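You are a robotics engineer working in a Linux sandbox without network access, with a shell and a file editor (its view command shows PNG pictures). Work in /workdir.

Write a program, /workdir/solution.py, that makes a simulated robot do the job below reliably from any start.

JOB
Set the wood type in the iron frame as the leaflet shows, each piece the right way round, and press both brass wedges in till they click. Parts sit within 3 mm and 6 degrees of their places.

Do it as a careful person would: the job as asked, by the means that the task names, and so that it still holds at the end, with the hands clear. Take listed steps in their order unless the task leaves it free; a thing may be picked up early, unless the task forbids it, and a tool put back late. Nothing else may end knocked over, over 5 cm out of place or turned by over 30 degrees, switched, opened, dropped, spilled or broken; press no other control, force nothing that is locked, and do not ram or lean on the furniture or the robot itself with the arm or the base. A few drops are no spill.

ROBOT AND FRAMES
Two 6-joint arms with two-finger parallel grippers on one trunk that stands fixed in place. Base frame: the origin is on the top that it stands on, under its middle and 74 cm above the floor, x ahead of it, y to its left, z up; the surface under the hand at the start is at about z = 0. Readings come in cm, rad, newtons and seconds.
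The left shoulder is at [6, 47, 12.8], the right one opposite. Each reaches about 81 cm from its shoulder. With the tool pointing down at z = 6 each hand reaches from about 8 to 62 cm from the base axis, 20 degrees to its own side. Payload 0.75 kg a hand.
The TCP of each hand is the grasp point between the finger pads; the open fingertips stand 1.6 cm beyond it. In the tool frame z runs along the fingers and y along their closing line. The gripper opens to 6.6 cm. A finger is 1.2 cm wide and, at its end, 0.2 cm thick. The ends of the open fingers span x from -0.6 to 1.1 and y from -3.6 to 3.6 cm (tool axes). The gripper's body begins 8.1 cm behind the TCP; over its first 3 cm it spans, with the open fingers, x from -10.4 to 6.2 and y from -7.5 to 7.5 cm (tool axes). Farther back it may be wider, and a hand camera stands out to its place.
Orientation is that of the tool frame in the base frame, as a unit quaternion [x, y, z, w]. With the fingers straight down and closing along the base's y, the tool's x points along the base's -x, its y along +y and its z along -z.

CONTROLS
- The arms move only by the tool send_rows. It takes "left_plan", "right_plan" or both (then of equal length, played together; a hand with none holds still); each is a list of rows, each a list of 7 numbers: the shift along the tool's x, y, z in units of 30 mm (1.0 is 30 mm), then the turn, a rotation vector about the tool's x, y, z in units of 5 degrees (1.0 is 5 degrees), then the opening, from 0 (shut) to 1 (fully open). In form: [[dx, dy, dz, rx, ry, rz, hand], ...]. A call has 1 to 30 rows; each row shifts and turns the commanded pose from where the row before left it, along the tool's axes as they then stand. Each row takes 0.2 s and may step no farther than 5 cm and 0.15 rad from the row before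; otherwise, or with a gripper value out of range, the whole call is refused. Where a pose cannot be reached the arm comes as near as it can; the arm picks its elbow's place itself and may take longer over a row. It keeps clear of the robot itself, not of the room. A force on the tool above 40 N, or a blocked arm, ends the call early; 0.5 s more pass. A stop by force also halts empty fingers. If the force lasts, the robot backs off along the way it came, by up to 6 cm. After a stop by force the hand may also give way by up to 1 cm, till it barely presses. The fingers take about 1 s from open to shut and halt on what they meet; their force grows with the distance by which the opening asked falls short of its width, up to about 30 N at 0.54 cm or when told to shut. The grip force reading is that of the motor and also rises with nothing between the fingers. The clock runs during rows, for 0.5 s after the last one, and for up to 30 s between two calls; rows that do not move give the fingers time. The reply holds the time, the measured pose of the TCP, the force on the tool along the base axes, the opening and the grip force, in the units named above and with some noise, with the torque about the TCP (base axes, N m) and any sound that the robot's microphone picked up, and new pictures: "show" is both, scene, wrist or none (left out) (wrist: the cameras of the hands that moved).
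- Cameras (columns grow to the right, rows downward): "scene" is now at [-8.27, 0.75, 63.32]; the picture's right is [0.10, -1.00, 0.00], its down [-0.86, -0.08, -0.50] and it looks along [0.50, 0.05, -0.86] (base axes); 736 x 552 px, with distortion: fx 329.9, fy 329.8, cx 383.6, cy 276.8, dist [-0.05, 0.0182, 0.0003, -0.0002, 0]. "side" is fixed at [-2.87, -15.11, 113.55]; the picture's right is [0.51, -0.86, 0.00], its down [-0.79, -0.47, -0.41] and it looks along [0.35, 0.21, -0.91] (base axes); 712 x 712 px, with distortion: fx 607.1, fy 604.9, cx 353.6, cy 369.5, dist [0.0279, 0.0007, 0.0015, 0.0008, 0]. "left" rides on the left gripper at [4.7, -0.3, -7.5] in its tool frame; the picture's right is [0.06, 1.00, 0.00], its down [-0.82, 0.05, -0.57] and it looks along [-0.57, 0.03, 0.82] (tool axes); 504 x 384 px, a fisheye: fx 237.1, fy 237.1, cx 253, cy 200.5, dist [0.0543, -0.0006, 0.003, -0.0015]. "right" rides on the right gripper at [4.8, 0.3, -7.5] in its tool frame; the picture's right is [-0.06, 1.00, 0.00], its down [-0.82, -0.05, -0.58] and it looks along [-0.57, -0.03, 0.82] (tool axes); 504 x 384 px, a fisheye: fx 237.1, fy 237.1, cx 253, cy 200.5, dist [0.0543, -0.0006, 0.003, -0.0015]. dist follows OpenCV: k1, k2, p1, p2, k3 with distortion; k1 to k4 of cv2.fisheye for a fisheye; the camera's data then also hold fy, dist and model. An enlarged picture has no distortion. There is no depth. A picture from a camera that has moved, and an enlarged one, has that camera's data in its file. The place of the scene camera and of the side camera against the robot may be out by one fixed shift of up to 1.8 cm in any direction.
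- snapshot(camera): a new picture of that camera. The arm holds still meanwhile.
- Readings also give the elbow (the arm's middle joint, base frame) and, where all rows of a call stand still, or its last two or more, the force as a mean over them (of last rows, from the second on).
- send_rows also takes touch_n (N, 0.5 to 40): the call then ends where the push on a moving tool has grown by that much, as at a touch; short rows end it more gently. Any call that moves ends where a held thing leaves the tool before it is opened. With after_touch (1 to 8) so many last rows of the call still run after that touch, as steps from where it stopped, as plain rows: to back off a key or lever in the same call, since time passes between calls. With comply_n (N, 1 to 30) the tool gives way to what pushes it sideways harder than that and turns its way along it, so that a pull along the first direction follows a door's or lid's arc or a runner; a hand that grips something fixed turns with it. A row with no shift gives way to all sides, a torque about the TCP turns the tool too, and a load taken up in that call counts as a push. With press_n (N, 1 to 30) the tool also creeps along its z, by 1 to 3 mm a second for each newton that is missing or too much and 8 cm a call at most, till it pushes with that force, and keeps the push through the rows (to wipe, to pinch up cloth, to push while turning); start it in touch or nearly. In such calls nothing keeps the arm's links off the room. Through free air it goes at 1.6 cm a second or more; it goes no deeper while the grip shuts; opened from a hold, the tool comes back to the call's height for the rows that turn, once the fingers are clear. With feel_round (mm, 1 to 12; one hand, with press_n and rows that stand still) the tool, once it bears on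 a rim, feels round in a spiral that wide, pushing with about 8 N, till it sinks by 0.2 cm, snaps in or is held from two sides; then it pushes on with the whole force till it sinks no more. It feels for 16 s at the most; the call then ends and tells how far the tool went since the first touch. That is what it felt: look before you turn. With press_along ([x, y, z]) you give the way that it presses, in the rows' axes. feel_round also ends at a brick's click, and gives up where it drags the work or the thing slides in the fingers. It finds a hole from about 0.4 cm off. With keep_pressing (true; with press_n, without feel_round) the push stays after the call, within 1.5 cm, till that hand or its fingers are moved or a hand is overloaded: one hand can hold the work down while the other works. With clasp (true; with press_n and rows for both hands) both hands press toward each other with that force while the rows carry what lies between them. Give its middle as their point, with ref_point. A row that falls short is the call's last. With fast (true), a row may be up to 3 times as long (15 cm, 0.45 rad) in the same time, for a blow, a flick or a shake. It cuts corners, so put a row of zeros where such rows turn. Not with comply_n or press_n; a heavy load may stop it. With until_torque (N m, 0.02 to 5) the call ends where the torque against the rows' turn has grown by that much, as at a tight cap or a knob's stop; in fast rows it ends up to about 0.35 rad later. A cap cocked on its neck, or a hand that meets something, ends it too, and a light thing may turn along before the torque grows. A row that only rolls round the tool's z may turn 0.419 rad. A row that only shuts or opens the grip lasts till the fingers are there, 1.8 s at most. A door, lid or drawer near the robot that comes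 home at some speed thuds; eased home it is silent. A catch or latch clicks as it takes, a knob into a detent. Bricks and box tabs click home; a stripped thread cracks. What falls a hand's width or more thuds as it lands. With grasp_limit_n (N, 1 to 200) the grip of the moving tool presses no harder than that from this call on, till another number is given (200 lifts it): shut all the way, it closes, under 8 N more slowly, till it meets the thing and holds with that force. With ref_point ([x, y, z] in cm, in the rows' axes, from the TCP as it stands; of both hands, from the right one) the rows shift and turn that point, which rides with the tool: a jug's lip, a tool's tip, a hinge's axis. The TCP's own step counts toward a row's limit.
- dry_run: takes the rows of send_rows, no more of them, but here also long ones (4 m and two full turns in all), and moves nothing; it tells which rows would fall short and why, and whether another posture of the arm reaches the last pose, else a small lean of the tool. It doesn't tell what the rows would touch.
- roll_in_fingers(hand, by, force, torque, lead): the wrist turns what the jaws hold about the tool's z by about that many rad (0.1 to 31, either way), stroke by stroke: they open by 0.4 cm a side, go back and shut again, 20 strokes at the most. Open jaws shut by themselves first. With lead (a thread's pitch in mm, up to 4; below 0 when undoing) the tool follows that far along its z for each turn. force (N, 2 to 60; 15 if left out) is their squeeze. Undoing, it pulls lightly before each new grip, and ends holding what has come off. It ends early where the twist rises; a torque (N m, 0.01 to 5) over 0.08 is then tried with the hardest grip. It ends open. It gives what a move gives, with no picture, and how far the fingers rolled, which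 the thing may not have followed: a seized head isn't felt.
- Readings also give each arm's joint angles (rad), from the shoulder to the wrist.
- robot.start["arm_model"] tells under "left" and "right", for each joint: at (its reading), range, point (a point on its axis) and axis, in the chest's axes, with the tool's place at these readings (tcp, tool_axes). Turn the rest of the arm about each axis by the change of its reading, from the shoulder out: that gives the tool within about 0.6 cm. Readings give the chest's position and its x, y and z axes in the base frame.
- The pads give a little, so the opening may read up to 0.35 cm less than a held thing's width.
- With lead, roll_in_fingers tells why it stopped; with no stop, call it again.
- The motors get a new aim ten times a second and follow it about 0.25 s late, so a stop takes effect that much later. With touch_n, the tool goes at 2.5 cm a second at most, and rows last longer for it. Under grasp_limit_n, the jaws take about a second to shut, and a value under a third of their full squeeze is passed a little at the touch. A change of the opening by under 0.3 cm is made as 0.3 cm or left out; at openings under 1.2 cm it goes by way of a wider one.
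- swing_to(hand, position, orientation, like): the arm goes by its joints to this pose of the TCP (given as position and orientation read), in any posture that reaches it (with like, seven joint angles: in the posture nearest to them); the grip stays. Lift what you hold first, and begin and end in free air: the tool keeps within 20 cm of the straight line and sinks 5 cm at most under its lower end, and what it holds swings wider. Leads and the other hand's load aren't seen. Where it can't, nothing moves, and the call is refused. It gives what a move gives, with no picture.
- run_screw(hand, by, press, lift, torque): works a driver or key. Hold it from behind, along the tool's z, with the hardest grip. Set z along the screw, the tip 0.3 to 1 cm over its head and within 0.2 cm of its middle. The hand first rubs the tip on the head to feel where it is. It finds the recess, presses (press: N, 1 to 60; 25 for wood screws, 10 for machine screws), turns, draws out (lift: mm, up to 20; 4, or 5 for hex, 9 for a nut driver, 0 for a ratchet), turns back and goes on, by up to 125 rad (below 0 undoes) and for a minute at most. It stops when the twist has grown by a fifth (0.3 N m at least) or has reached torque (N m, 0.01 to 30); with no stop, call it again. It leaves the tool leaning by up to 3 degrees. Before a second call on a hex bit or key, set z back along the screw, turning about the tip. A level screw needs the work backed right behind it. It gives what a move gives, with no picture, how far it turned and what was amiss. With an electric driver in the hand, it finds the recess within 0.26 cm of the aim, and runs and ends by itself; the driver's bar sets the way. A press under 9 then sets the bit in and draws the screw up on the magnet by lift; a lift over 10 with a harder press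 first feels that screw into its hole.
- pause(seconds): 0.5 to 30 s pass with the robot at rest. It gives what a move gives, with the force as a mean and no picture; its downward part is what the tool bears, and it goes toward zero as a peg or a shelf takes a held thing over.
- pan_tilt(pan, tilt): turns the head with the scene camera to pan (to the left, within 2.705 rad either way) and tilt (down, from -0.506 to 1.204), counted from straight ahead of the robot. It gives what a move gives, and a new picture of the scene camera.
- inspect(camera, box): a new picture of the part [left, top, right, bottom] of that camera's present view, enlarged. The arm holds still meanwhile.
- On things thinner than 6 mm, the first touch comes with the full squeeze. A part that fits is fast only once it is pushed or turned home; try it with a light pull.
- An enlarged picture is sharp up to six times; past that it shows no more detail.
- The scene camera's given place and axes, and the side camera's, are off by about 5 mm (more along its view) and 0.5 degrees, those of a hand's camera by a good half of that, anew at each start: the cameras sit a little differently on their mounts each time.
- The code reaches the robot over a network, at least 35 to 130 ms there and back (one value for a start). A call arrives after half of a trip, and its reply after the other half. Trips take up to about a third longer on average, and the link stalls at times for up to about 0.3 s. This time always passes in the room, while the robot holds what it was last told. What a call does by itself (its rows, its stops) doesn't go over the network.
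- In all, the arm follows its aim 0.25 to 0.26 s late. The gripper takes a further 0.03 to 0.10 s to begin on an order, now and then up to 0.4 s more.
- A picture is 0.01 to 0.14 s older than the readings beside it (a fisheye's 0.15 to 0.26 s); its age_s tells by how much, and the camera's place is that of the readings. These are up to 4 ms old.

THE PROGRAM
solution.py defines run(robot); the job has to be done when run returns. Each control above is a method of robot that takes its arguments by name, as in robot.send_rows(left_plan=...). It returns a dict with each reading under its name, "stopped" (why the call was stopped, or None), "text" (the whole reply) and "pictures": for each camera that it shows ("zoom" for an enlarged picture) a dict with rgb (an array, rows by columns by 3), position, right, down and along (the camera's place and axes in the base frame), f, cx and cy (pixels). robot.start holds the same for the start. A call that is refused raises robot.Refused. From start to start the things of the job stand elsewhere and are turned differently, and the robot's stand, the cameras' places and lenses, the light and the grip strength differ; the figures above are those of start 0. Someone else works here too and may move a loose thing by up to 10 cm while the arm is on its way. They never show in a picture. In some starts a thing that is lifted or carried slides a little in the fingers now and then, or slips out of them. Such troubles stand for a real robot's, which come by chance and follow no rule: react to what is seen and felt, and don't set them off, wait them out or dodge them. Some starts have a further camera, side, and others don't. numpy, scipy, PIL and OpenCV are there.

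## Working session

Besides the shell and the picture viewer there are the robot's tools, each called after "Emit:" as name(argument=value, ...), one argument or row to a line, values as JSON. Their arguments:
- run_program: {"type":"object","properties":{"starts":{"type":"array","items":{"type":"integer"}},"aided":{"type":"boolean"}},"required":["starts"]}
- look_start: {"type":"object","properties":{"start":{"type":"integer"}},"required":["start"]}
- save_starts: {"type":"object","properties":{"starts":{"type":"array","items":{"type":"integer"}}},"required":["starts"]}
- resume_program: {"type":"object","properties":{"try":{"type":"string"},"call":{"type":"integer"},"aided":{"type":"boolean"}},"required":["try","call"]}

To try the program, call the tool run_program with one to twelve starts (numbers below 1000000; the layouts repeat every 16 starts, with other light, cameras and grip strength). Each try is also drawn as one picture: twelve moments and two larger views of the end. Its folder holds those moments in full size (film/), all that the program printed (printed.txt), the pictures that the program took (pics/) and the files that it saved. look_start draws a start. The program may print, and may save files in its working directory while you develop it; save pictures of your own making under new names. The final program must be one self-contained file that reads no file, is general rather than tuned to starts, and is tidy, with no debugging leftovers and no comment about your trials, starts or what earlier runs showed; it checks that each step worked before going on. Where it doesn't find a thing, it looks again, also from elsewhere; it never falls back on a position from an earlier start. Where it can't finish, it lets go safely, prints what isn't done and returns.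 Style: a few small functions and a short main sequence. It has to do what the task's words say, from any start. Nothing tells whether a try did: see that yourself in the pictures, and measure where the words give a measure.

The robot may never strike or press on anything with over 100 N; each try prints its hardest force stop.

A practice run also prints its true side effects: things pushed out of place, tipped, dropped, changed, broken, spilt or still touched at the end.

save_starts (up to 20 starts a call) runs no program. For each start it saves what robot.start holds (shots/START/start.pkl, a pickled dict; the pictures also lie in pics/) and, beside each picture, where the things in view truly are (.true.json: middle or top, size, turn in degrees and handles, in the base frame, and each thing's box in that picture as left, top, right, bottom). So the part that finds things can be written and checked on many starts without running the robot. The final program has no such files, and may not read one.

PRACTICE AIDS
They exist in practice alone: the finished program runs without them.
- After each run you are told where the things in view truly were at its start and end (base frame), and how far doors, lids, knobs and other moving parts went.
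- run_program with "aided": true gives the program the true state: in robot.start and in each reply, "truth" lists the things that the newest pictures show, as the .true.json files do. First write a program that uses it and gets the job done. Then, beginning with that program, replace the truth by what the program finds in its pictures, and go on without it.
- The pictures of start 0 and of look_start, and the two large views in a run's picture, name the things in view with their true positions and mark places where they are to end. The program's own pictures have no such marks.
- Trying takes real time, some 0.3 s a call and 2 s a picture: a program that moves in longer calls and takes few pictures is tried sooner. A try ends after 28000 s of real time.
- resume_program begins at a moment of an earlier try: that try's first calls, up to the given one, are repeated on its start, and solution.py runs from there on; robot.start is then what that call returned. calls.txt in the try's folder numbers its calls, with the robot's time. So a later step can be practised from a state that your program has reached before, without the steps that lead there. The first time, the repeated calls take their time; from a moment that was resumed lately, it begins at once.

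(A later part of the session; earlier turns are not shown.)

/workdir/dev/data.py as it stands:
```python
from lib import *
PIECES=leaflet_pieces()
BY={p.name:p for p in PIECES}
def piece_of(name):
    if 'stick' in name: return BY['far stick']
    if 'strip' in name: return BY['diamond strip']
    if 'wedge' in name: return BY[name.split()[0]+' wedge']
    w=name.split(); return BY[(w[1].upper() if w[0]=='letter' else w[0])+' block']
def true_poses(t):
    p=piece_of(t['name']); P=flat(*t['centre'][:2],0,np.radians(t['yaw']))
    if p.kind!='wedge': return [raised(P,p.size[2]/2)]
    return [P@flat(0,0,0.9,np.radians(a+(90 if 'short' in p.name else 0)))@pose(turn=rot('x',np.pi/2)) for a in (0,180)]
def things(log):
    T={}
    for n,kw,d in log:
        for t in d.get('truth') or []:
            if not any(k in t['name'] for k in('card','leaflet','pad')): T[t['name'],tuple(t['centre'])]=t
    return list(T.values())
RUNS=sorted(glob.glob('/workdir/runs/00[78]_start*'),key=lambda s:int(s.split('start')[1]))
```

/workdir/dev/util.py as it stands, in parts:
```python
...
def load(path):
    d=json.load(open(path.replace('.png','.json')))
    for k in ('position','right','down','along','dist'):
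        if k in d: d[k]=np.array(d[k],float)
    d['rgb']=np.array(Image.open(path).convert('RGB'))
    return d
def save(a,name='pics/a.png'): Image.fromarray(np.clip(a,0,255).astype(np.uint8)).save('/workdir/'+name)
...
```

```bash
cd /workdir && cat src/h_actions.py
```

```text
# ---------------------------------------------------------------- moving about and looking

CALIBRATION_VIEWS = ((0, 0, 25), (70, 0, 21), (140, -20, 19), (30, -30, 19), (-40, 0, 17), (-90, -20, 19),
                     (-140, -20, 19), (0, 0, 17))  # the hand's turn and lean in degrees, and its distance


def home(arm):
    return pose((26, arm.shoulder[1] * 0.93, 32), DOWN)


def park(bench, arm):
    """Take the arm up and aside, out of the way of the other arm and the head's view."""
    if arm.parked:
        return
    rise(arm)
    end, up = arm.joints_for(home(arm)), arm.joints_for(raised(arm.pose, max(0, 25 - arm.pose[2, 3])))
    path = None if bench.heights is None else route(bench, arm, end)
    arm.follow(path or arm.line(arm.aim, up, 3) + arm.line(up, end, 3))
    arm.parked = True


def rise(arm):
    T = arm.hand(arm.aim)
    if T[2, 3] < carry_height(arm.held) - 0.3:
        arm.glide(raised(T, carry_height(arm.held) - T[2, 3]), step=1.0)


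def travel(bench, arm, T):
    for other in bench.arms:
        if other is not arm:
            park(bench, other)
    rise(arm)
    path = route(bench, arm, arm.joints_for(T))
    if path is None:
        raise Trouble(f'the {arm.side} arm has no free way')
    arm.follow(path)
    if np.linalg.norm(arm.miss()) > 1.5:
        arm.start_afresh()
        raise Trouble(f'the {arm.side} arm did not get where it was sent')


def lower(arm, T):
    """Come down to pose T, which should be in free air."""
    if np.abs(arm.joints_for(T) - arm.aim).max() > 0.6:
        raise Trouble(f'the {arm.side} hand would have to swing round too low down')
    arm.glide(T)
    if arm.miss()[2] > 0.45:
        raise Trouble(f'the {arm.side} hand met something on its way down')
    arm.settle()


def fit_frame(bench, arm, view, angle=0.0):
    """Fit the frame in a view from the hand that may point `angle` off; None if it can't be made out."""
    camera = arm.camera(view)
    others = view.fingers + bench.bodies(camera) + ([(arm.held.cover, inv(arm.mount) @ arm.hold)] if arm.held else [])
    if angle:
        fit = search(view, FRAME, inv(camera) @ bench.frame, angle, [20 * angle] * 3 + [1.5 * angle] * 3, others)
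    else:
        fit = Fit(view, FRAME, inv(camera) @ bench.frame, [0.15] * 3 + [0.008] * 3, others, reaches=(5, 4, 3, 2, 2))
    trace('frame', arm.side, fit.share, fit.count, untwist(inv(bench.frame) @ camera @ fit.pose) * [1, 1, 1, 57, 57, 57])  #D
    keep('frame', fit.pose)  #D
    return fit if fit.share > 0.55 and fit.count > 50 else None


def sight_frame(bench, arm, views, angle=0.0):
    """Learn the arm's errors from views of the frame."""
    for view in views:
        fit = fit_frame(bench, arm, view, angle)
        if fit:
            arm.note(view.joints, fit)
    arm.learn(bench.frame)


def sight_fingers(arm):
    """Find where the hand's camera sits from how it sees the fingertips; whether they were made out."""
    shape, expected = fingertips(arm.width), inv(arm.mount)
    view = arm.look(View(arm.robot.start['pictures'][arm.side]).box_round(apply(expected, shape.corners) * (1.15, 1.15, 1), 0.3))
    poses = [pose(shift) @ expected for shift in product(np.arange(-1, 1.01, 0.1), np.arange(-1, 1.01, 0.1), (-0.5, 0, 0.5))]
    T = poses[Edges(view, shape, expected).scores(np.array(poses), 4).argmax()]
    fit = Fit(view, shape, T, [0.5] * 3 + [0.002] * 3, reaches=(14, 8, 5, 3, 2, 2))
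    trace('fingers', arm.side, fit.share, untwist(inv(fit.pose) @ expected))  #D
    if fit.share > 0.6:
        arm.mount = inv(fit.pose)
    return fit.share > 0.6


def calibrate(bench, arm):
    """Learn where the fingers truly are by looking at them and at the frame from several sides."""
    spot = bench.frame[:3, 3] + 5 * unit((arm.shoulder - bench.frame[:3, 3]) * (1, 1, 0))
    inward, fingers_seen, views = math.atan2(*(spot - arm.shoulder)[1::-1]), False, []
    arm.set_fingers(4.5)
    for yaw, lean, distance in CALIBRATION_VIEWS:
        turn = rot('z', inward + np.radians(yaw)) @ DOWN @ rot('y', -np.radians(lean))
        T = pose(spot - turn @ (arm.mount[:3, 3] + distance * arm.mount[:3, 2]), turn)
        if bench.allows(arm, arm.joints_for(T), FULL_WIDTH, bench.obstacles(), finger_gap=1.5):
            travel(bench, arm, T)
            fingers_seen = fingers_seen or sight_fingers(arm)
            if fingers_seen:
                views.append(arm.look())
                sight_frame(bench, arm, views[-1:], 0.14 if len(arm.sightings) < 2 else 0.08)
    arm.sightings = []
    sight_frame(bench, arm, views)
    if len(arm.sightings) < 4:
        arm.sightings = []
        raise Trouble(f'the {arm.side} hand could not make out the frame')


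def sight_piece(bench, arm, piece, slide, needed=0.5, doubt=None):
    """Look at a resting piece that may be `slide` off, and correct its pose; whether it was seen."""
    view, T = arm.look(), levelled(piece.pose)
    camera, places = arm.camera(view), apply(T, piece.hull)[:, :2]
    others = view.fingers + bench.bodies(camera, piece, frame=True)
    chart = Chart(view, camera, places.min(0) - slide, places.max(0) + slide, 7, view.fingers, level=T[2, 3])
    turns = np.arange(-4, 5) * (0.02 if piece.long else 0.08)
    slid = chart.match(piece.shape, [pose(T[:3, 3], rot('z', turn) @ T[:3, :3]) for turn in turns])[2]
    T, fit = fit_resting(view, camera, piece, [T, slid], others, doubt, 0.15 if piece.kind in ('block', 'strip') else 0.03)
    if bench.on_stone(T[:3, 3], margin=piece.size[0] / 2) and not bench.lies_flat(piece):
        tilted, askew = fit_askew(view, camera, piece, slid, chart, others)
        trace('   askew?', fit.merit, askew.merit, untwist(inv(T) @ tilted) * [1, 1, 1, 57, 57, 57])  #D
        T, fit = (tilted, askew) if askew.merit > fit.merit + 0.05 else (T, fit)
    trace('piece', piece.name, fit.share, fit.count, T[:3, 3], T[:3, 3] - piece.pose[:3, 3])  #D
    keep('piece', piece.name, fit.pose)  #D
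    if fit.share > needed:
        piece.pose = T
    return fit.share > needed


def sight_held(bench, arm, view):
    """Find how the held piece now sits between the fingers; whether it was made out.

    A plain stick's slide along itself looks like a tilt, and so does a wedge's tilt like a slide."""
    piece, wedge = arm.held, arm.held.kind == 'wedge'
    shape = piece.in_hand if abs(arm.hold[2, 2]) > 0.6 else piece.shape
    others = [] if wedge else view.fingers + bench.bodies(arm.camera(view), frame=True)
    across, gripped = np.abs(arm.hold[1, :3]).round(), inv(arm.mount) @ arm.first_hold
    slide, tilt = (0.04 if piece.kind == 'stick' else 0.15), (0 if wedge else 0.2 / piece.size[0])
    spread = np.r_[slide + (0.04 - slide) * across, 0.006 + tilt * across]
    fit = Fit(view, shape, gripped, spread, others, reaches=(8, 6, 4, 2, 2))
    if fit.share < 0.7:
        shifts = [(0, 0)] if piece.kind == 'stick' else product(np.arange(-1.5, 1.6, 0.15), np.arange(-0.3, 1, 0.15))
        turns = [0] if wedge else np.arange(-0.45, 0.46, 0.015 if piece.long else 0.075)
        slips = [inv(arm.mount) @ pose((x, 0, z), rot('y', turn)) @ arm.first_hold for (x, z), turn in product(shifts, turns)]
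        scores = Edges(view, shape, gripped, others).scores(np.array(slips), 3)
        slipped = Fit(view, shape, slips[scores.argmax()], spread, others)
        trace('   slip?', fit.share, fit.count, slipped.share, slipped.count)  #D
        if slipped.count > 1.15 * fit.count and slipped.share > 0.5:
            fit, arm.first_hold = slipped, arm.mount @ slipped.pose
    trace('held', piece.name, fit.share, fit.count, untwist(inv(gripped) @ fit.pose) * [1, 1, 1, 57, 57, 57])  #D
    keep('held', piece.name, fit.pose)  #D
    if fit.share > 0.4:
        arm.hold = arm.mount @ fit.pose
    return fit.share > 0.4


# ---------------------------------------------------------------- handling the pieces

def pick(bench, piece, move):
    """Look at a piece from above and again from close by, take it and lift it."""
    arm, width, before = move.arm, grip_width(piece, move.grip), piece.pose
    arm.opening, above = move.opening, carried(piece.pose @ move.grip)
    if lean_of(above) > 0.5 and bench.allows(arm, arm.joints_for(plumb(above)), arm.opening, bench.obstacles()):
        above = plumb(above)
    travel(bench, arm, above)
    if not sight_piece(bench, arm, piece, 2.5, doubt=0.15) or (piece.pose[:3, :3] * before[:3, :3]).sum() < 2.5:
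        raise Trouble(f'the {piece.name} is not where it was')
    leaning = lean_of(piece.pose @ move.grip) > lean_of(above) + 0.1
    if leaning:
        travel(bench, arm, carried(piece.pose @ move.grip))
    lower(arm, raised(piece.pose @ move.grip, 1.4))
    if not sight_piece(bench, arm, piece, 0.8, needed=0.7 if leaning else 0.5) and not leaning:
        raise Trouble(f'the {piece.name} is not where it was')
    lower(arm, piece.pose @ move.grip)
    hold = inv(arm.pose) @ piece.pose
    arm.set_fingers(0)
    trace('gripped', piece.name, arm.width, width, untwist(hold @ move.grip) * [1, 1, 1, 57, 57, 57])  #D
    if not width - 0.5 < arm.width < width + 0.25:
        arm.set_fingers(move.opening)
        raise Trouble(f'the fingers missed the {piece.name}')
    arm.hold = arm.first_hold = pose(hold[:3, 3] * (1, 0, 1), inv(move.grip)[:3, :3])
    arm.held, piece.pose = piece, None
    rise(arm)


def let_go(arm, spare):
    piece = arm.held
    piece.pose, arm.held = levelled(arm.pose @ arm.hold), None
    arm.set_fingers(arm.width + spare)
    arm.aim = arm.joints


def put_down(bench, arm, T):
    """Lay the held piece on the table at pose T."""
    travel(bench, arm, carried(T @ inv(arm.hold), arm.held))
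    sight_held(bench, arm, arm.look())
    lower(arm, raised(T @ inv(arm.hold), 0.8))
    arm.glide(raised(T @ inv(arm.hold), -0.1), step=0.3)
    let_go(arm, 1.2)
    rise(arm)


def lay_aside(bench, arm):
    """Put down what the hand holds, if it still does."""
    piece = arm.held
    if piece is None:
        return
    arm.set_fingers(0)
    if arm.width < grip_width(piece, inv(arm.hold)) - 0.6:
        arm.held = None
        return
    rise(arm)
    obstacles = bench.obstacles()
    for T in free_poses(bench, piece, levelled(arm.pose @ arm.hold)[:3, :3], obstacles):
        if room_for(bench, arm, T @ inv(arm.hold), arm.width + 1.2, obstacles):
            return put_down(bench, arm, T)
    raise Trouble(f'there is no room to put the {piece.name} down')


def on_the_way(piece, seat, way, forward, aside, height, tilt=0.0):
    """A pose of a piece near its seat: shifted along itself (`way` tells which end leads), aside, raised and tilted."""
    turn = Rotation.from_rotvec(way * tilt * piece.goal[:3, 1]).as_matrix() @ seat[:3, :3]
    foot = seat[:3, 3] * (1, 1, 0) + way * forward * piece.goal[:3, 0] + (0, aside, height)
    return pose(foot, turn) @ pose((0, 0, piece.size[2] / 2))


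def entry(piece, seat, way):
    """The steps, for `on_the_way`, that lead a piece to its seat: first in free air, then along the walls.

    A piece that fits closely between two walls goes in with one end first, is slid to that wall and levelled."""
    if piece.kind == 'block':
        gap = way * min(0.6, (HALF_X - seat[0, 3] - piece.size[0] / 2) / 2)
        return [(gap, 0, TYPE_HEIGHT + 0.5), (gap, 0, WALL + 0.35)], [(gap, 0, 0.25), (-0.25 * way, 0, 0.25)]
    if piece.kind == 'wedge':
        tilt = math.asin(1.1 / piece.size[0])
        return ([(-0.45, 0, TYPE_HEIGHT + 0.9, tilt), (-0.45, 0, WALL + 0.9, tilt)],
                [(-0.45, 0, WALL, tilt), (0.35, 0, WALL, tilt), (0.3, 0, WALL - 0.55), (0.1, 0, 0.5)])
    aside = -np.sign(seat[1, 3]) if abs(seat[1, 3]) > 3 else 0
    return ([(-1.5, aside, WALL + 1.9, 0.1)],
            [(-1.5, aside, 1.15, 0.1), (0.45, aside, 0.4), (0, aside, 0.2), (0, -0.2 * aside, 0.15), (0, -0.1 * aside, -0.05)])


def feel_for_wall(bench, arm, T, forward):
    """Slide the held piece on from pose T, 1.5 cm short of a wall, till it stops; that tells how it sits in the hand."""
    for distance in np.arange(1.0, 3.6, 0.5):
        arm.glide(pose(distance * forward) @ T @ inv(arm.hold), step=0.4)
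        lag = -arm.miss() @ forward
        trace('   wall?', distance, lag, arm.force)  #D
        if lag > 0.42:
            arm.hold = arm.first_hold = inv(arm.pose) @ pose((1.5 - distance + lag) * forward) @ arm.pose @ arm.hold
            return


def try_entry(bench, arm, seat, way):
    """Lead the held piece into the frame; whether it got down to its seat."""
    piece = arm.held
    free, touching = ([bench.frame @ on_the_way(piece, seat, way, *step) for step in steps] for steps in entry(piece, seat, way))
    travel(bench, arm, carried(free[0] @ inv(arm.hold), piece))
    if not sight_held(bench, arm, arm.look()):
        raise Trouble(f'the {piece.name} cannot be made out in the hand')
    lower(arm, free[0] @ inv(arm.hold))
    view = arm.look()
    sight_held(bench, arm, view)
    sight_frame(bench, arm, [view])
    for T in free:
        lower(arm, T @ inv(arm.hold))
    for T in touching:
        arm.glide(T @ inv(arm.hold), step=0.4)
        trace('touch', untwist(inv(T) @ arm.pose @ arm.hold)[3:] * 57, (inv(bench.frame) @ arm.pose @ arm.hold)[:3, 3] - seat[:3, 3], 'aim', (inv(bench.frame) @ T)[:3, 3] - seat[:3, 3], arm.force, arm.joints[2])  #D
        truth(bench, arm, piece)  #D
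        if piece.long and T is touching[0]:
            feel_for_wall(bench, arm, T, way * bench.frame[:3, 0])
    height = (inv(bench.frame) @ arm.pose @ arm.hold)[2, 3] - piece.goal[2, 3]
    return height < dict(wedge=1.1, block=0.7).get(piece.kind, 0.45)


def insert(bench, arm, seat):
    """Set the held piece on its seat in the frame, and see that it is there."""
    piece = arm.held
    way = np.sign((piece.goal[:3, 0] @ (seat @ inv(arm.hold))[:3, :3]) @ (-1, 1, 0))
    if not any(try_entry(bench, arm, seat, way * end) for end in (1, -1, 1)):
        raise Trouble(f'the {piece.name} does not go into the frame')
    let_go(arm, 0.6)
    piece.pose[2, 3] = STONE_TOP + piece.goal[2, 3]
    rise(arm)
    seen = sight_piece(bench, arm, piece, 1.2, needed=0.35)
    trace('in frame', piece.name, untwist(inv(piece.goal) @ inv(bench.frame) @ piece.pose) * [1, 1, 1, 57, 57, 57])  #D
    truth(bench, arm, piece)  #D
    if not (seen and bench.is_set(piece)):
        raise Trouble(f'the {piece.name} was not seen in its place')


def bare_hand(bench, poses):
    """The arm and the half turn about z with which shut fingers best reach poses given in the frame's axes."""
    choices = []
    for arm, turn, lean in product(bench.arms, (np.eye(4), HALF_TURN), np.radians([0, 10, 20])):
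        outward = unit((bench.frame[:3, 3] - arm.shoulder) * (1, 1, 0))
        tipped = Rotation.from_rotvec(lean * np.cross(outward, (0, 0, 1))).as_matrix()
        hands = [pose((bench.frame @ T)[:3, 3], tipped @ (bench.frame @ T @ turn)[:3, :3]) for T in poses]
        joints = [arm.joints_for(T) for T in hands + [carried(hands[0])]]
        if all(arm.reaches(q) and bench.allows(arm, q, 0, bench.obstacles(), finger_gap=-2) for q in joints):
            choices.append((strain(arm, hands[0]) + 0.3 * arm.parked + 0.05 * abs(joints[0][5] - arm.aim[5]), arm, hands))
    if not choices:
        raise Trouble('no hand reaches into the frame')
    return min(choices, key=lambda choice: choice[0])[1:]


def reach_in(bench, points, way):
    """Bring shut fingers, closing along `way`, over the first of some points in the frame; the hand's poses at them."""
    arm, hands = bare_hand(bench, [grip_pose(point, way, (0, 0, -1)) for point in points])
    arm.opening = 0.0
    travel(bench, arm, carried(hands[0]))
    sight_frame(bench, arm, [arm.look()])
    return arm, hands


def push(bench, pieces, start, end):
    """Close pieces up by pushing them along the stone, with shut fingertips, from one point of the frame to another."""
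    save_state(bench)  #D
    step = (start, *(piece.moves for piece in pieces))
    if step in bench.done:
        return
    start, end = np.array(start), np.array(end)
    way = unit((end - start) * (1, 1, 0))
    arm, (above, first, last, back) = reach_in(bench, [(*start[:2], TYPE_HEIGHT + 0.3), start, end, end - 0.5 * way], way)
    lower(arm, above)
    lower(arm, raised(first, 0.6))
    arm.glide(first, last, step=0.3)
    short = (end - (inv(bench.frame) @ arm.pose)[:3, 3]) @ way
    trace('pushed', (inv(bench.frame) @ arm.pose)[:3, 3], end, arm.force, short)  #D
    arm.glide(back, step=0.3)
    rise(arm)
    if short > 0.85:
        raise Trouble(f'the {pieces[0].name} does not close up')
    bench.done.add(step)
    for piece in pieces:
        piece.pose = bench.frame @ piece.goal
        truth(bench, arm, piece)  #D


def bear_down(bench, arm, wedge):
    """From just above a wedge, press harder and harder; whether it clicked, and where the fingertips got to."""
    arm.heard, down = [], arm.pose[2, :3] * -1
    for force in (6, 14, 21, 28):
        arm.send([[0] * 7] * 12, press_n=force, press_along=list(down))
        tips = (inv(bench.frame) @ arm.pose)[:3, 3]
        trace('press', force, tips, arm.force, arm.heard)  #D
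        clicked = any(word in sound for sound in arm.heard for word in ('snap', 'click'))
        if clicked or tips[2] > wedge.size[2] + 0.5:
            break
    arm.send([[*(-0.3 * down), 0, 0, 0, 0]] * 4)
    arm.start_afresh()
    return clicked, tips


def press(bench, wedge):
    """Press a wedge down till it clicks; as the arm gives way sideways under the load, later tries allow for that."""
    save_state(bench)  #D
    if wedge.name in bench.done:
        return
    arm, (above,) = reach_in(bench, [(*wedge.goal[:2, 3], wedge.size[2] + 0.8)], wedge.goal[:3, 1])
    for _ in range(3):
        lower(arm, above)
        clicked, tips = bear_down(bench, arm, wedge)
        truth(bench, arm, wedge)  #D
        if clicked:
            bench.done.add(wedge.name)
            return rise(arm)
        if tips[2] > wedge.size[2] + 0.5:
            wedge.pose = raised(wedge.pose, tips[2] - wedge.size[2])
            raise Trouble(f'the {wedge.name} stands too high to be in its notch')
        above = pose(bench.frame[:3, :2] @ np.clip(wedge.goal[:2, 3] - tips[:2], -0.25, 0.25)) @ above
    raise Trouble(f'the {wedge.name} did not click')


# ---------------------------------------------------------------- the job

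def set_piece(bench, piece):
    """Bring a piece into the frame, by way of the table if it has to be turned or to change hands."""
    save_state(bench)  #D
    while not bench.is_set(piece):
        if piece.pose is None:
            raise Trouble(f'the {piece.name} was not found')
        if piece.moves >= MOST_MOVES:
            raise Trouble(f'the {piece.name} has been moved too often')
        move = next_move(bench, piece)
        trace('MOVE', piece.name, move.arm.side, 'final' if move.final else move.target[:3, 3], move.cost, move.opening,  #D
              np.degrees(lean_of(piece.pose @ move.grip)), np.degrees(lean_of(move.target @ move.grip)))  #D
        pick(bench, piece, move)
        piece.moves += 1
        if move.final:
            insert(bench, move.arm, move.target)
        else:
            put_down(bench, move.arm, move.target)


def clear_hands(bench):
    for arm in bench.arms:
        lay_aside(bench, arm)
    for arm in bench.arms:
        park(bench, arm)


def get_ready(bench):
    """Empty and park the hands, find everything, and get to know the arms."""
    clear_hands(bench)
    if bench.heights is None:
        bench.map_table()
    bench.survey()
    for arm in bench.arms:
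        if not arm.sightings:
            calibrate(bench, arm)
            trace('errors', np.degrees(arm.errors[:6]), arm.errors[6:9], np.degrees(arm.errors[9:12]))  #D


def set_type(bench):
    """The leaflet's steps; those that are done already are passed over."""
    strip, far_stick, near_stick, *blocks, long_wedge, short_wedge = bench.pieces
    set_piece(bench, strip)
    set_piece(bench, far_stick)
    push(bench, [far_stick, strip], (0, -0.9, 0.7), (0, 1.9, 0.7))
    for piece in [near_stick] + blocks:
        set_piece(bench, piece)
    push(bench, [near_stick] + blocks, (0, -5.78, 1.0), (0, -4.4, 0.8))
    push(bench, blocks[::-1], (11.1, -0.2, 1.2), (10.0, -0.2, 1.2))
    for wedge in (long_wedge, short_wedge):
        set_piece(bench, wedge)
        press(bench, wedge)
    clear_hands(bench)
    bench.check_frame()


def give_up(bench):
    """Leave the hands empty and clear, and say what is left to do."""
    for arm, step in product(bench.arms, (lay_aside, park)):
        try:
            step(bench, arm)
        except (Trouble, bench.robot.Refused) as trouble:
            print(f'The {arm.side} hand is not clear, because {trouble}.')
    for piece in bench.pieces:
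        if bench.frame is None or not bench.is_set(piece):
            print(f'Not done: the {piece.name} is not in its place.')
        elif piece.kind == 'wedge' and piece.name not in bench.done:
            print(f'Not done: the {piece.name} was not heard to click.')


def run(robot):
    bench, troubles = Bench(robot), Counter()
    while max(troubles.values(), default=0) < 4 and sum(troubles.values()) < 30:
        try:
            get_ready(bench)
            set_type(bench)
            return print('The type is set, and both wedges have clicked.')
        except (Trouble, robot.Refused) as trouble:
            print(f'Looking again, because {trouble}.')
            trace('TROUBLE', trouble)  #D
            troubles[str(trouble)] += 1
    give_up(bench)
```

```bash
cd /workdir && cat dev/tail_base.py dev/build.py dev/overlay.py dev/slips.py dev/show.py dev/util.py dev/ed.py; ls runs/016_start5; nproc
```

```text
import pickle, traceback, time
_state={'t':0,'n':0,'truth':None}
def _fmt(a):
    if isinstance(a,np.ndarray): return np.array2string(a,precision=2,suppress_small=True,max_line_width=200,separator=' ').replace('\n','')
    if isinstance(a,(float,np.floating)): return '%.2f'%a
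    return str(a)
_out=open('trace.txt','w')
def trace(*a): print('[%d %.0f]'%(_state['n'],_state['t']),*map(_fmt,a),file=_out,flush=True)
class Log:
    def __init__(s,robot):
        s.r=robot; s.log=[]; s.start=robot.start; s.Refused=robot.Refused; s.add('start',{},robot.start)
    def add(s,name,kw,r):
        d={k:v for k,v in r.items() if k!='pictures'}
        d['pictures']={c:{k:v for k,v in p.items() if k!='rgb'} for c,p in r.get('pictures',{}).items()}
        s.log.append((name,kw,d)); _state['t']=r.get('t',_state['t']); _state['n']=len(s.log)-1
        if r.get('truth'): _state['truth']=r['truth']
        for k in r:
            if 'sound' in k and r[k]: trace('SOUND',r[k])
    def __getattr__(s,name):
        def f(**kw):
            r=getattr(s.r,name)(**kw); s.add(name,kw,r); return r
        return f
def truth(bench,arm,piece):
    if 'truth' not in arm.robot.start: return
    r={'truth':_state['truth']}; key=piece.name.replace(' block',' type').replace('far ','').replace('near ','').replace('diamond ','').replace(' wedge',' brass').lower()
    at=(arm.pose@arm.hold if arm.held is piece else piece.pose)[:3,3]
    ts=sorted((t for t in r['truth'] if (' '+key) in ' '+t['name']),key=lambda t:np.linalg.norm(t['centre']-at))
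    if ts: trace('   TRUE',ts[0]['name'],ts[0]['centre'],ts[0]['yaw'],'tilt',ts[0]['tilt'],'true-believed',bench.frame[:3,:3].T@(ts[0]['centre']-at))
import os
RESUME='/workdir/dev/resume.txt'
_resume=pickle.load(open(open(RESUME).read().strip(),'rb')) if os.path.exists(RESUME) else None
_saved={}
def save_state(bench):
    names=[p.name for p in bench.pieces]
    st=dict(bench={k:v for k,v in vars(bench).items() if k not in('robot','pieces','arms')},
        pieces=[{k:v for k,v in vars(p).items() if k not in('shape','cover','in_hand')} for p in bench.pieces],
        arms=[{k:(v.name if k=='held' and v else v) for k,v in vars(a).items() if k!='robot'} for a in bench.arms],
        start={k:v for k,v in bench.robot.start.items() if k!='truth'})
    st['start']['pictures']={c:dict(p,rgb=np.zeros_like(p['rgb'][:,:,:3]) if 0 else p['rgb']) for c,p in st['start']['pictures'].items() if c in('left','right')}
    _saved[_state['n']+_offset]=pickle.dumps({k:v for k,v in st.items() if k!='start'}); _saved['start']=st['start']
_offset=0
if _resume:
    _n=int(open('/workdir/dev/resume_call.txt').read()); _offset=_n
    _st=pickle.loads(_resume[_n]); _init=Bench.__init__; _ready=get_ready
    def _restore(s,robot):
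        now=robot.start; robot.start=_resume['start']; _init(s,robot); vars(s).update(_st['bench'])
        for p,d in zip(s.pieces,_st['pieces']): vars(p).update({k:v for k,v in d.items() if k not in('goal','seat','hull','size')})
        for a,d in zip(s.arms,_st['arms']):
            vars(a).update(d); a.held=next((p for p in s.pieces if p.name==d['held']),None)
        if 'truth' in now: robot.start=dict(robot.start,truth=now['truth'])
    Bench.__init__=_restore
    def get_ready(bench):
        global get_ready
        get_ready=_ready
_main=globals().get('run')
_keep={}
def keep(name,*a): _keep.setdefault(name,[]).append((_state['n'],)+a)
def run(robot):
    L=Log(robot); t0=time.process_time()
    try: _main(L)
    except Exception: traceback.print_exc(file=__import__('sys').stdout)
    finally:
        pickle.dump(_saved,open('states.pkl','wb')); pickle.dump(L.log,open('log.pkl','wb')); pickle.dump(_keep,open("keep.pkl","wb")); trace('cpu',time.process_time()-t0)
import sys,glob,re
tail=sys.argv[1] if len(sys.argv)>1 else 'dev'
parts=[open(f).read().rstrip()+'\n' for f in sorted(glob.glob('/workdir/src/*.py'))]
s='\n\n'.join(parts)
if tail=='final':
    s=''.join(l for l in s.splitlines(True) if not l.rstrip().endswith('#D'))
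else:
    s+='\n\n'+open('/workdir/dev/tail_base.py').read()
    if tail!='dev': s+='\n\n'+open(f'/workdir/dev/tail_{tail}.py').read()
open('/workdir/solution.py','w').write(s)
compile(s,'solution.py','exec'); print('built',len(s.splitlines()),'lines')
import os
if os.path.exists('/workdir/dev/resume.txt'): os.remove('/workdir/dev/resume.txt')
if len(sys.argv)>3:
    open('/workdir/dev/resume.txt','w').write(f'/workdir/runs/{sys.argv[2]}/states.pkl'); open('/workdir/dev/resume_call.txt','w').write(sys.argv[3])
from data import *
import sys
def overlay(run,calls,scale=2,crop=None):
    log=load_run('/workdir/runs/'+run); K=pickle.load(open('/workdir/runs/'+run+'/keep.pkl','rb')); ims=[]
    for n in calls:
        view=View(list(log[n][2]['pictures'].values())[0])
        img=cv2.resize(view.rgb,None,fx=scale,fy=scale,interpolation=cv2.INTER_CUBIC)
        for kind in ('held','piece','frame'):
            for e in K.get(kind,[]):
                if e[0]==n:
                    shape=FRAME if kind=='frame' else BY[e[1]].shape
                    E=Edges(view,shape,e[-1])
                    for p in E.pixels[::2]:
                        cv2.circle(img,tuple((((p+.5)*scale-.5)*16).astype(int)),10,(0,255,0) if kind!='frame' else (255,255,0),-1,cv2.LINE_AA,4)
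        if crop: img=img[int(crop[1]*scale):int(crop[3]*scale),int(crop[0]*scale):int(crop[2]*scale)].copy()
        cv2.putText(img,str(n),(5,20),0,0.7,(255,0,255),2); ims.append(img)
    return ims
if __name__=='__main__':
    crop=eval(sys.argv[2]); scale=float(sys.argv[3])
    ims=overlay(sys.argv[1],[int(a) for a in sys.argv[4:]],scale,crop)
    save(grid(ims,min(len(ims),max(1,1600//ims[0].shape[1]))))
import sys,pickle,glob,numpy as np
from scipy.spatial.transform import Rotation as R
np.set_printoptions(precision=2,suppress=True)
for run in sorted(sum((glob.glob('/workdir/runs/'+a+'*') for a in sys.argv[1:]),[])):
    log=pickle.load(open(run+'/log.pkl','rb')); prev={}; still={}
    for i,(n,kw,d) in enumerate(log):
        if d.get('stopped'): print(run[-12:],i,'STOP',d['stopped'])
        if d.get('heard') and d['heard']!='snap': print(run[-12:],i,'heard',d['heard'])
        if not d.get('truth') or 'left_position' not in d: continue
        holding=False
        for s in ('left','right'):
            if d[s+'_grip_force']>10 and d[s+'_width']>0.5:
                holding=True
                p=np.array(d[s+'_position']); Rm=R.from_quat(d[s+'_orientation']).as_matrix()
                tip=p+Rm@[0.5,0,1.6]
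                name=prev[s][0] if s in prev else min(d['truth'],key=lambda t:np.linalg.norm(t['centre']-tip))['name']
                c=[t for t in d['truth'] if t['name']==name]
                if not c: continue
                t=min(c,key=lambda t:np.linalg.norm(t['centre']-tip))
                rel=Rm.T@(t['centre']-tip); cur=(name,rel,tip,t['size'])
                if s in prev and np.linalg.norm(tip-prev[s][2])<4 and np.linalg.norm(rel-prev[s][1])>0.3: print(run[-12:],i,s,name,'slid',rel-prev[s][1],'tip z %.1f'%tip[2])
                prev[s]=cur
            else: prev.pop(s,None)
import sys
from util import *
run=sys.argv[1]; ims=[]
for k in sys.argv[2:]:
    for f in sorted(glob.glob(f'/workdir/runs/{run}/pics/{int(k):03d}_*.png')):
        im=np.array(Image.open(f).convert('RGB')); im=cv2.resize(im,(504,384),interpolation=cv2.INTER_AREA)
        cv2.putText(im,k,(5,20),0,0.7,(255,255,0),2); ims.append(im)
save(grid(ims,min(3,len(ims))))
import json, numpy as np, cv2, glob, pickle
from PIL import Image
def load(path):
    d=json.load(open(path.replace('.png','.json')))
    for k in ('position','right','down','along','dist'):
        if k in d: d[k]=np.array(d[k],float)
    d['rgb']=np.array(Image.open(path).convert('RGB'))
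    return d
def save(a,name='pics/a.png'): Image.fromarray(np.clip(a,0,255).astype(np.uint8)).save('/workdir/'+name)
def grid(ims,nc,scale=1):
    h=max(i.shape[0] for i in ims); w=max(i.shape[1] for i in ims)
    nr=(len(ims)+nc-1)//nc
    o=np.zeros((nr*h,nc*w,3),np.uint8)
    for k,i in enumerate(ims):
        if i.ndim==2: i=np.dstack([i]*3)
        o[k//nc*h:k//nc*h+i.shape[0],k%nc*w:k%nc*w+i.shape[1]]=np.clip(i,0,255)
    if scale!=1: o=cv2.resize(o,None,fx=scale,fy=scale,interpolation=cv2.INTER_AREA if scale<1 else cv2.INTER_CUBIC)
    return o
def load_run(run):
    """list of (name,kw,reply) with rgb filled in"""
    log=pickle.load(open(run+'/log.pkl','rb'))
    fs={}
    for f in sorted(glob.glob(run+'/pics/*.png')): fs.setdefault(f.split('_')[-1][:-4],[]).append(f)
    for n,kw,d in log:
        for c,p in d['pictures'].items():
            f=fs[c].pop(0); p['file']=f; p['rgb']=np.array(Image.open(f).convert('RGB'))
    return log
def sub(p,*pairs):
    p='/workdir/'+p; s=open(p).read()
    for a,b in zip(pairs[::2],pairs[1::2]):
        assert a in s,(p,a); s=s.replace(a,b)
    open(p,'w').write(s)
def between(p,a,b,new):
    p='/workdir/'+p; s=open(p).read(); i=s.index(a); j=s.index(b,i) if b else len(s)
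    open(p,'w').write(s[:i]+new+s[j:])
calls.txt
film
film.png
keep.pkl
log.pkl
pics
printed.txt
solution.py
states.pkl
trace.txt
2
```

```bash
cd /workdir && for s in 5 6 7 8; do echo == $s; cat runs/016_start$s/printed.txt; grep -n -B6 -A6 TROUBLE runs/016_start$s/trace.txt | grep -v -e match -e route -e settle | cut -c1-200; done
```

```text
== 5
Looking again, because the right arm was stopped: stopped in row 10 (right hand): the held thing left the tool; the commanded pose is now the measured one.
The type is set, and both wedges have clicked.
120-[100 237] piece far stick 0.67 185 [ 22.23 -24.88   0.7 ] [0.   0.03 0.01]
124-[104 242] gripped far stick 2.00 2.10 [ 0.08  0.04 -0.06 -0.04  0.39  0.28]
125:[105 245] TROUBLE the right arm was stopped: stopped in row 10 (right hand): the held thing left the tool; the commanded pose is now the measured one
127-[110 259] scene 0 0.87
128-[111 259] check 0.76 464
129-[111 259]    check diamond strip 0.96 591 [  -0.04    0.02   -0.02   -0.     -0.   -179.05]
130-[112 260] scene 0.00 0.87
== 6
Looking again, because the left hand met something on its way down.
Looking again, because the right arm was stopped: stopped in row 9 (right hand): the held thing left the tool; the commanded pose is now the measured one.
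The type is set, and both wedges have clicked.
436-[407 778] held heart block 0.96 109 [ 0.01  0.01 -0.07 -0.01  6.09 -0.07]
437-[407 778] frame left 0.87 215 [ 0.02 -0.    0.04 -0.2  -0.06 -0.06]
438:[408 779] TROUBLE the left hand met something on its way down
440-[412 785] held heart block 0.91 164 [ 0.04  0.   -0.38  0.01  1.43 -0.01]
--
537-[479 907] piece long wedge 0.78 103 [ 22.56 -34.55   0.9 ] [-0.07  0.09  0.  ]
539-[481 910] gripped long wedge 2.14 2.20 [-0.08 -0.02 -0.15 -0.19 -0.13 -0.  ]
540:[482 912] TROUBLE the right arm was stopped: stopped in row 9 (right hand): the held thing left the tool; the commanded pose is now the measured one
542-[488 927] scene 0 0.90
543-[489 927] check 0.78 440
544-[489 927]    check diamond strip 0.98 582 [-0.05  0.04 -0.02 -0.    0.   -0.  ]
545-[489 927]    check far stick 0.98 101 [-0.02  0.03 -0.02 -0.    0.    0.11]
546-[489 927]    check near stick 0.92 205 [ 0.02  0.02  0.    0.   -0.   -0.07]
== 7
The type is set, and both wedges have clicked.
== 8
Looking again, because the far stick was not seen in its place.
Looking again, because the star block is not where it was.
The type is set, and both wedges have clicked.
142-[114 256]    TRUE spacing stick [36.5, -5.0, 3.0] -90.00 tilt 2 true-believed [-0.7   0.18 -0.09]
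143-[115 257] touch [-0.17  0.11  0.51] [-0.06 -0.01  0.06] aim [-0.   -0.   -0.05] [ 0.6  0.1 10.1] 1.20
144-[115 257]    TRUE spacing stick [36.5, -5.0, 2.7] -90.00 tilt 0 true-believed [-0.71  0.22 -0.06]
145-[118 262] piece far stick 0.32 93 [36.47 -6.04  2.7 ] [ 0.19 -0.33  0.  ]
146-[118 262] in frame far stick [  -0.06   -1.71    0.      0.      0.   -178.57]
147-[118 262]    TRUE spacing stick [36.5, -5.0, 2.7] -90.00 tilt 0 true-believed [-0.71  0.22  0.  ]
148:[118 262] TROUBLE the far stick was not seen in its place
150-[121 272] scene 0 0.80
151-[122 272] check 0.79 465
152-[122 272]    check diamond strip 0.95 576 [  -0.04   -0.31   -0.09   -0.     -0.   -178.97]
153-[122 272]    check far stick 0.94 356 [   0.     -1.75    0.      0.      0.   -178.74]
154-[123 274] scene 0.00 0.81
--
223-[171 350]    TRUE spacing stick [31.1, -5.0, 2.7] -90.00 tilt 0 true-believed [-0.8  0.1  0. ]
224-[171 350] MOVE star block left final 0.54 5.80 11.00 11.00
227-[177 377]       merits star block 0.00 0.00
228-[177 377] piece star block 0.00 0 [ 14.35 -10.69   1.15] [ 0.  0. -0.]
229:[177 377] TROUBLE the star block is not where it was
231-[181 396] scene 0 0.78
232-[182 396] check 0.72 381
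233-[182 396]    check diamond strip 0.93 544 [-0.03  0.02 -0.02  0.    0.    0.05]
234-[182 396]    check far stick 0.57 202 [-0.02  0.02 -0.01  0.    0.    0.1 ]
235-[182 396]    check near stick 0.97 228 [ -0.03  -0.8   -0.     0.     0.   179.04]
```

```bash
cd /workdir && python -c "
from PIL import Image
im=Image.open('runs/016_start8/film.png'); print(im.size); im.thumbnail((1500,1500)); im.save('pics/a.png')"; grep -v -e match -e route -e settle runs/016_start8/trace.txt | sed -n '55,100p' | cut -c1-190
```

```text
(1280, 1000)
[82 197]    wall? 2.00 0.45 [ 8.1 12.6 -1. ]
[83 201] touch [-0.   -0.05  0.18] [ 0.01 -1.3   0.1 ] aim [ 0.45 -1.    0.4 ] [-7.1 -7.8 -1.9] 1.13
[83 201]    TRUE diamond border strip [38.6, -5.1, 3.4] -90.00 tilt 1 true-believed [-0.66  0.24  0.15]
[84 202] touch [0.08 0.2  0.32] [-0.05 -0.97 -0.05] aim [ 0.  -1.   0.2] [-6.9 -8.   0.5] 1.11
[84 202]    TRUE diamond border strip [38.9, -5.0, 3.3] -89.00 tilt 1 true-believed [-0.7   0.21  0.2 ]
[85 203] touch [0.   0.29 0.3 ] [-0.04 -0.15 -0.11] aim [0.   0.2  0.15] [ -9.8 -10.9   0.7] 1.07
[85 203]    TRUE diamond border strip [39.8, -5.0, 3.2] -89.00 tilt 1 true-believed [-0.71  0.29  0.16]
[86 204] touch [ 0.5  -0.01  0.13] [-0.04 -0.17 -0.16] aim [ 0.    0.1  -0.05] [-8.1 -9.4  2.3] 1.07
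[86 204]    TRUE diamond border strip [39.7, -5.0, 3.2] -89.00 tilt 0 true-believed [-0.7   0.21  0.21]
[89 208] piece diamond strip 0.45 308 [39.45 -5.75  3.07] [-0.04 -0.05 -0.08]
[89 208] in frame diamond strip [   0.     -0.21   -0.08   -0.      0.   -178.79]
[89 208]    TRUE diamond border strip [39.6, -5.0, 3.2] -90.00 tilt 0 true-believed [-0.75  0.15  0.13]
[89 208] MOVE far stick right final 0.05 3.70 0.00 0.00
[92 221] piece far stick 0.93 264 [ 36.82 -29.12   0.7 ] [-0.37 -0.23  0.  ]
[95 225] piece far stick 0.74 203 [ 36.71 -29.1    0.71] [-0.1   0.02  0.01]
[97 228] gripped far stick 1.99 2.10 [ 0.01 -0.04 -0.03 -0.03 -0.08  0.19]
[101 239] held far stick 0.91 168 [ 0.01 -0.02  0.    0.03 -0.55  0.46]
[107 245]    slip? 0.69 159 0.63 146
[107 245] held far stick 0.69 159 [-0.   -0.02 -0.02  0.04 -0.56  0.41]
[107 245] frame right 0.88 143 [ 0.06 -0.05 -0.06  0.5  -0.06 -0.03]
[109 248] touch [-0.23  0.13  0.21] [ 1.44 -0.04  0.92] aim [ 1.43 -0.    1.15] [1.4 0.2 4.2] 1.12
[109 248]    TRUE spacing stick [36.5, -5.9, 3.6] -90.00 tilt 5 true-believed [-1.3   0.25 -0.02]
[110 250]    wall? 1.00 0.12 [ -8.1 -13.    0. ]
[111 251]    wall? 1.50 0.63 [ -8.9 -17.5   1. ]
[112 255] touch [ 0.05  0.68 -0.18] [-0.09  0.23  0.36] aim [-0.45 -0.    0.4 ] [ 6.   6.6 -0.5] 1.17
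[112 255]    TRUE spacing stick [36.7, -5.0, 3.0] -90.00 tilt 2 true-believed [-0.67  0.18 -0.06]
[113 256] touch [-0.25  0.03  0.41] [-0.07  0.05  0.39] aim [-0.  -0.   0.2] [ 7.9 11.   0.3] 1.20
[113 256]    TRUE spacing stick [36.5, -5.0, 3.0] -90.00 tilt 2 true-believed [-0.69  0.17 -0.09]
[114 256] touch [-0.25  0.03  0.49] [-0.06  0.04  0.39] aim [-0.   -0.    0.15] [ 7.5  9.7 -0.5] 1.20
[114 256]    TRUE spacing stick [36.5, -5.0, 3.0] -90.00 tilt 2 true-believed [-0.7   0.18 -0.09]
[115 257] touch [-0.17  0.11  0.51] [-0.06 -0.01  0.06] aim [-0.   -0.   -0.05] [ 0.6  0.1 10.1] 1.20
[115 257]    TRUE spacing stick [36.5, -5.0, 2.7] -90.00 tilt 0 true-believed [-0.71  0.22 -0.06]
[118 262] piece far stick 0.32 93 [36.47 -6.04  2.7 ] [ 0.19 -0.33  0.  ]
[118 262] in frame far stick [  -0.06   -1.71    0.      0.      0.   -178.57]
[118 262]    TRUE spacing stick [36.5, -5.0, 2.7] -90.00 tilt 0 true-believed [-0.71  0.22  0.  ]
[118 262] TROUBLE the far stick was not seen in its place
[121 272] scene 0 0.80
[122 272] check 0.79 465
[122 272]    check diamond strip 0.95 576 [  -0.04   -0.31   -0.09   -0.     -0.   -178.97]
[122 272]    check far stick 0.94 356 [   0.     -1.75    0.      0.      0.   -178.74]
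[123 274] scene 0.00 0.81
[124 274]       merits long wedge 0.59 0.83
[125 274]       merits short wedge 0.83 0.41
[126 274]       merits star block 0.75 0.50
[130 274]       merits K block 0.85 0.52
[131 274]       merits heart block 0.85 0.64
```

View /workdir/pics/a.png

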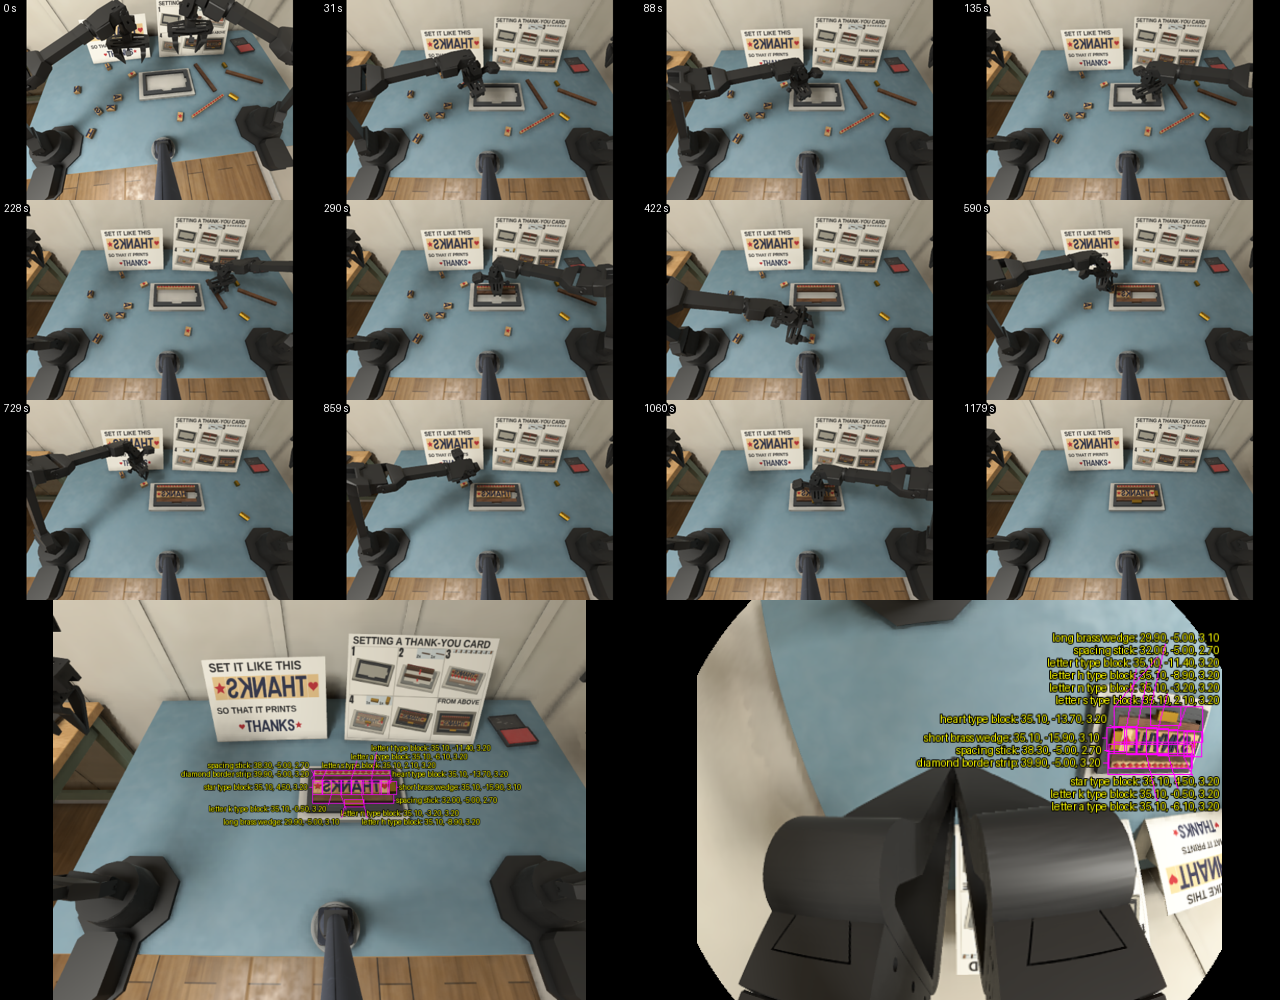

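```bash
cd /workdir/dev && python overlay.py 016_start8 None 1.5 118 177; cd ..; grep -v -e match -e route -e settle runs/016_start8/trace.txt | grep -n "star" | head -20 | cut -c1-200; python - <<'E'
import pickle,numpy as np
log=pickle.load(open('/workdir/runs/016_start8/log.pkl','rb'))
last=None
for i,(n,kw,d) in enumerate(log):
    for t in d.get('truth') or []:
        if 'star' in t['name']:
            c=tuple(t['centre'])
            if c!=last: print(i,n,c,t['yaw']); last=c
    if i>230: break
E
```

```text
5:[11 19]       merits star block 0.70 0.46
98:[126 274]       merits star block 0.75 0.50
130:[171 350] MOVE star block left final 0.54 5.80 11.00 11.00
131:[177 377]       merits star block 0.00 0.00
132:[177 377] piece star block 0.00 0 [ 14.35 -10.69   1.15] [ 0.  0. -0.]
133:[177 377] TROUBLE the star block is not where it was
142:[187 398]       merits star block 0.68 0.47
147:[193 398] MOVE star block left final 1.51 5.80 33.00 33.00
148:[198 424]       merits star block 0.98 0.54
149:[198 424] piece star block 0.98 181 [10.81 -2.88  1.3 ] [-0.09  0.22  0.15]
150:[203 431] piece star block 0.97 181 [10.85 -2.88  1.36] [ 0.04 -0.01  0.06]
151:[207 436] gripped star block 4.06 4.20 [ 0.04 -0.06  0.03 -0.05 -0.1   0.04]
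152:[210 444] held star block 0.70 90 [-0.08  0.04 -0.28 -0.04  1.09 -0.05]
153:[214 448] held star block 0.70 86 [-0.04  0.04 -0.27 -0.04 -0.87 -0.07]
156:[220 457]    TRUE star type block [34.5, 4.0, 3.3] -90.00 tilt 5 true-believed [-0.94  0.24 -0.32]
158:[221 458]    TRUE star type block [34.4, 4.5, 3.3] -90.00 tilt 0 true-believed [-0.91  0.22 -0.29]
159:[224 461] piece star block 0.57 128 [34.13  3.67  3.2 ] [-0.06  0.08  0.05]
160:[224 461] in frame star block [ 0.06 -0.66  0.05 -0.    0.    0.22]
161:[224 461]    TRUE star type block [34.4, 4.5, 3.2] -90.00 tilt 0 true-believed [-0.83  0.28 -0.  ]
277:[456 940]    TRUE star type block [34.7, 4.5, 3.2] -89.00 tilt 0 true-believed [-0.77 -0.08  0.05]
0 start (14.6, -9.7, 1.2) -105.0
176 send_rows (11.0, -2.1, 1.2) -103.0
207 send_rows (11.0, -2.2, 1.2) -103.0
208 send_rows (11.0, -2.1, 6.4) -103.0
209 send_rows (34.4, 4.2, 7.5) -90.0
211 send_rows (34.4, 4.3, 5.6) -90.0
212 send_rows (34.4, 4.2, 5.6) -90.0
213 send_rows (34.3, 4.1, 5.6) -90.0
215 send_rows (34.4, 4.0, 5.7) -90.0
216 send_rows (34.6, 4.0, 5.7) -89.0
217 send_rows (34.5, 4.0, 5.6) -90.0
218 send_rows (34.4, 4.2, 4.4) -90.0
219 send_rows (34.6, 4.1, 4.4) -89.0
220 send_rows (34.5, 4.0, 3.3) -90.0
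221 send_rows (34.4, 4.5, 3.3) -90.0
222 send_rows (34.4, 4.5, 3.2) -90.0
```

View /workdir/pics/a.png

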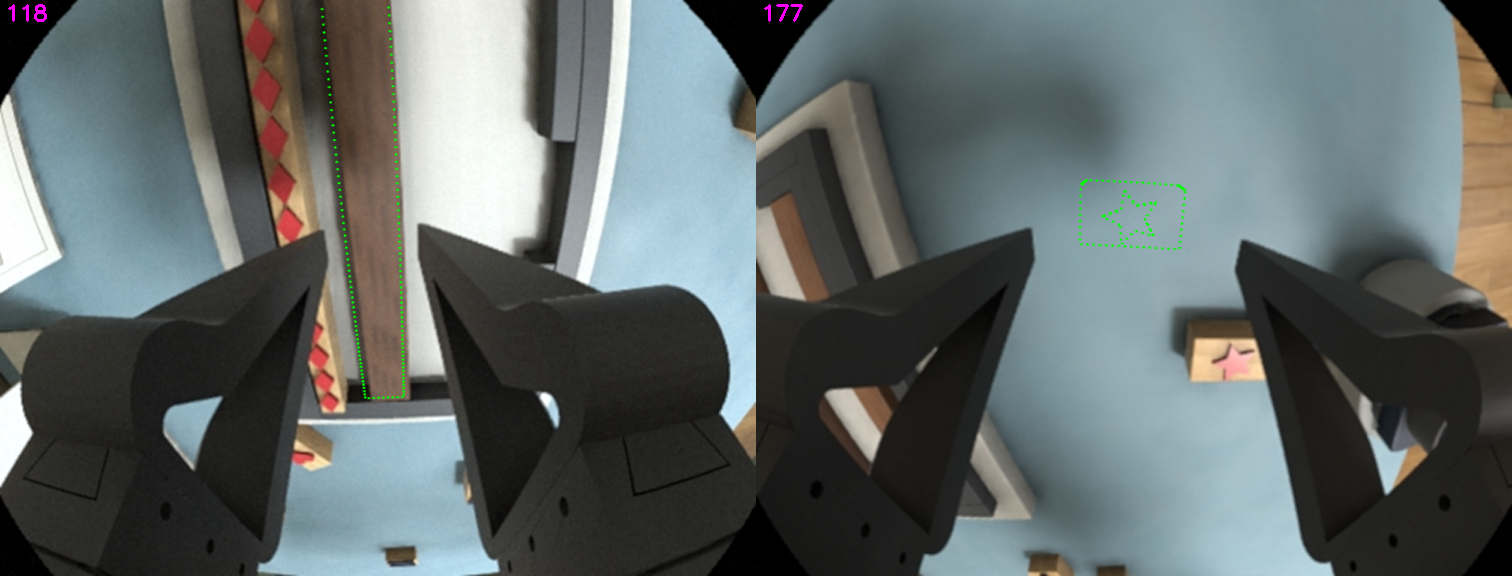

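```bash
cd /workdir && python dev/build.py
```

```text
built 1729 lines
```

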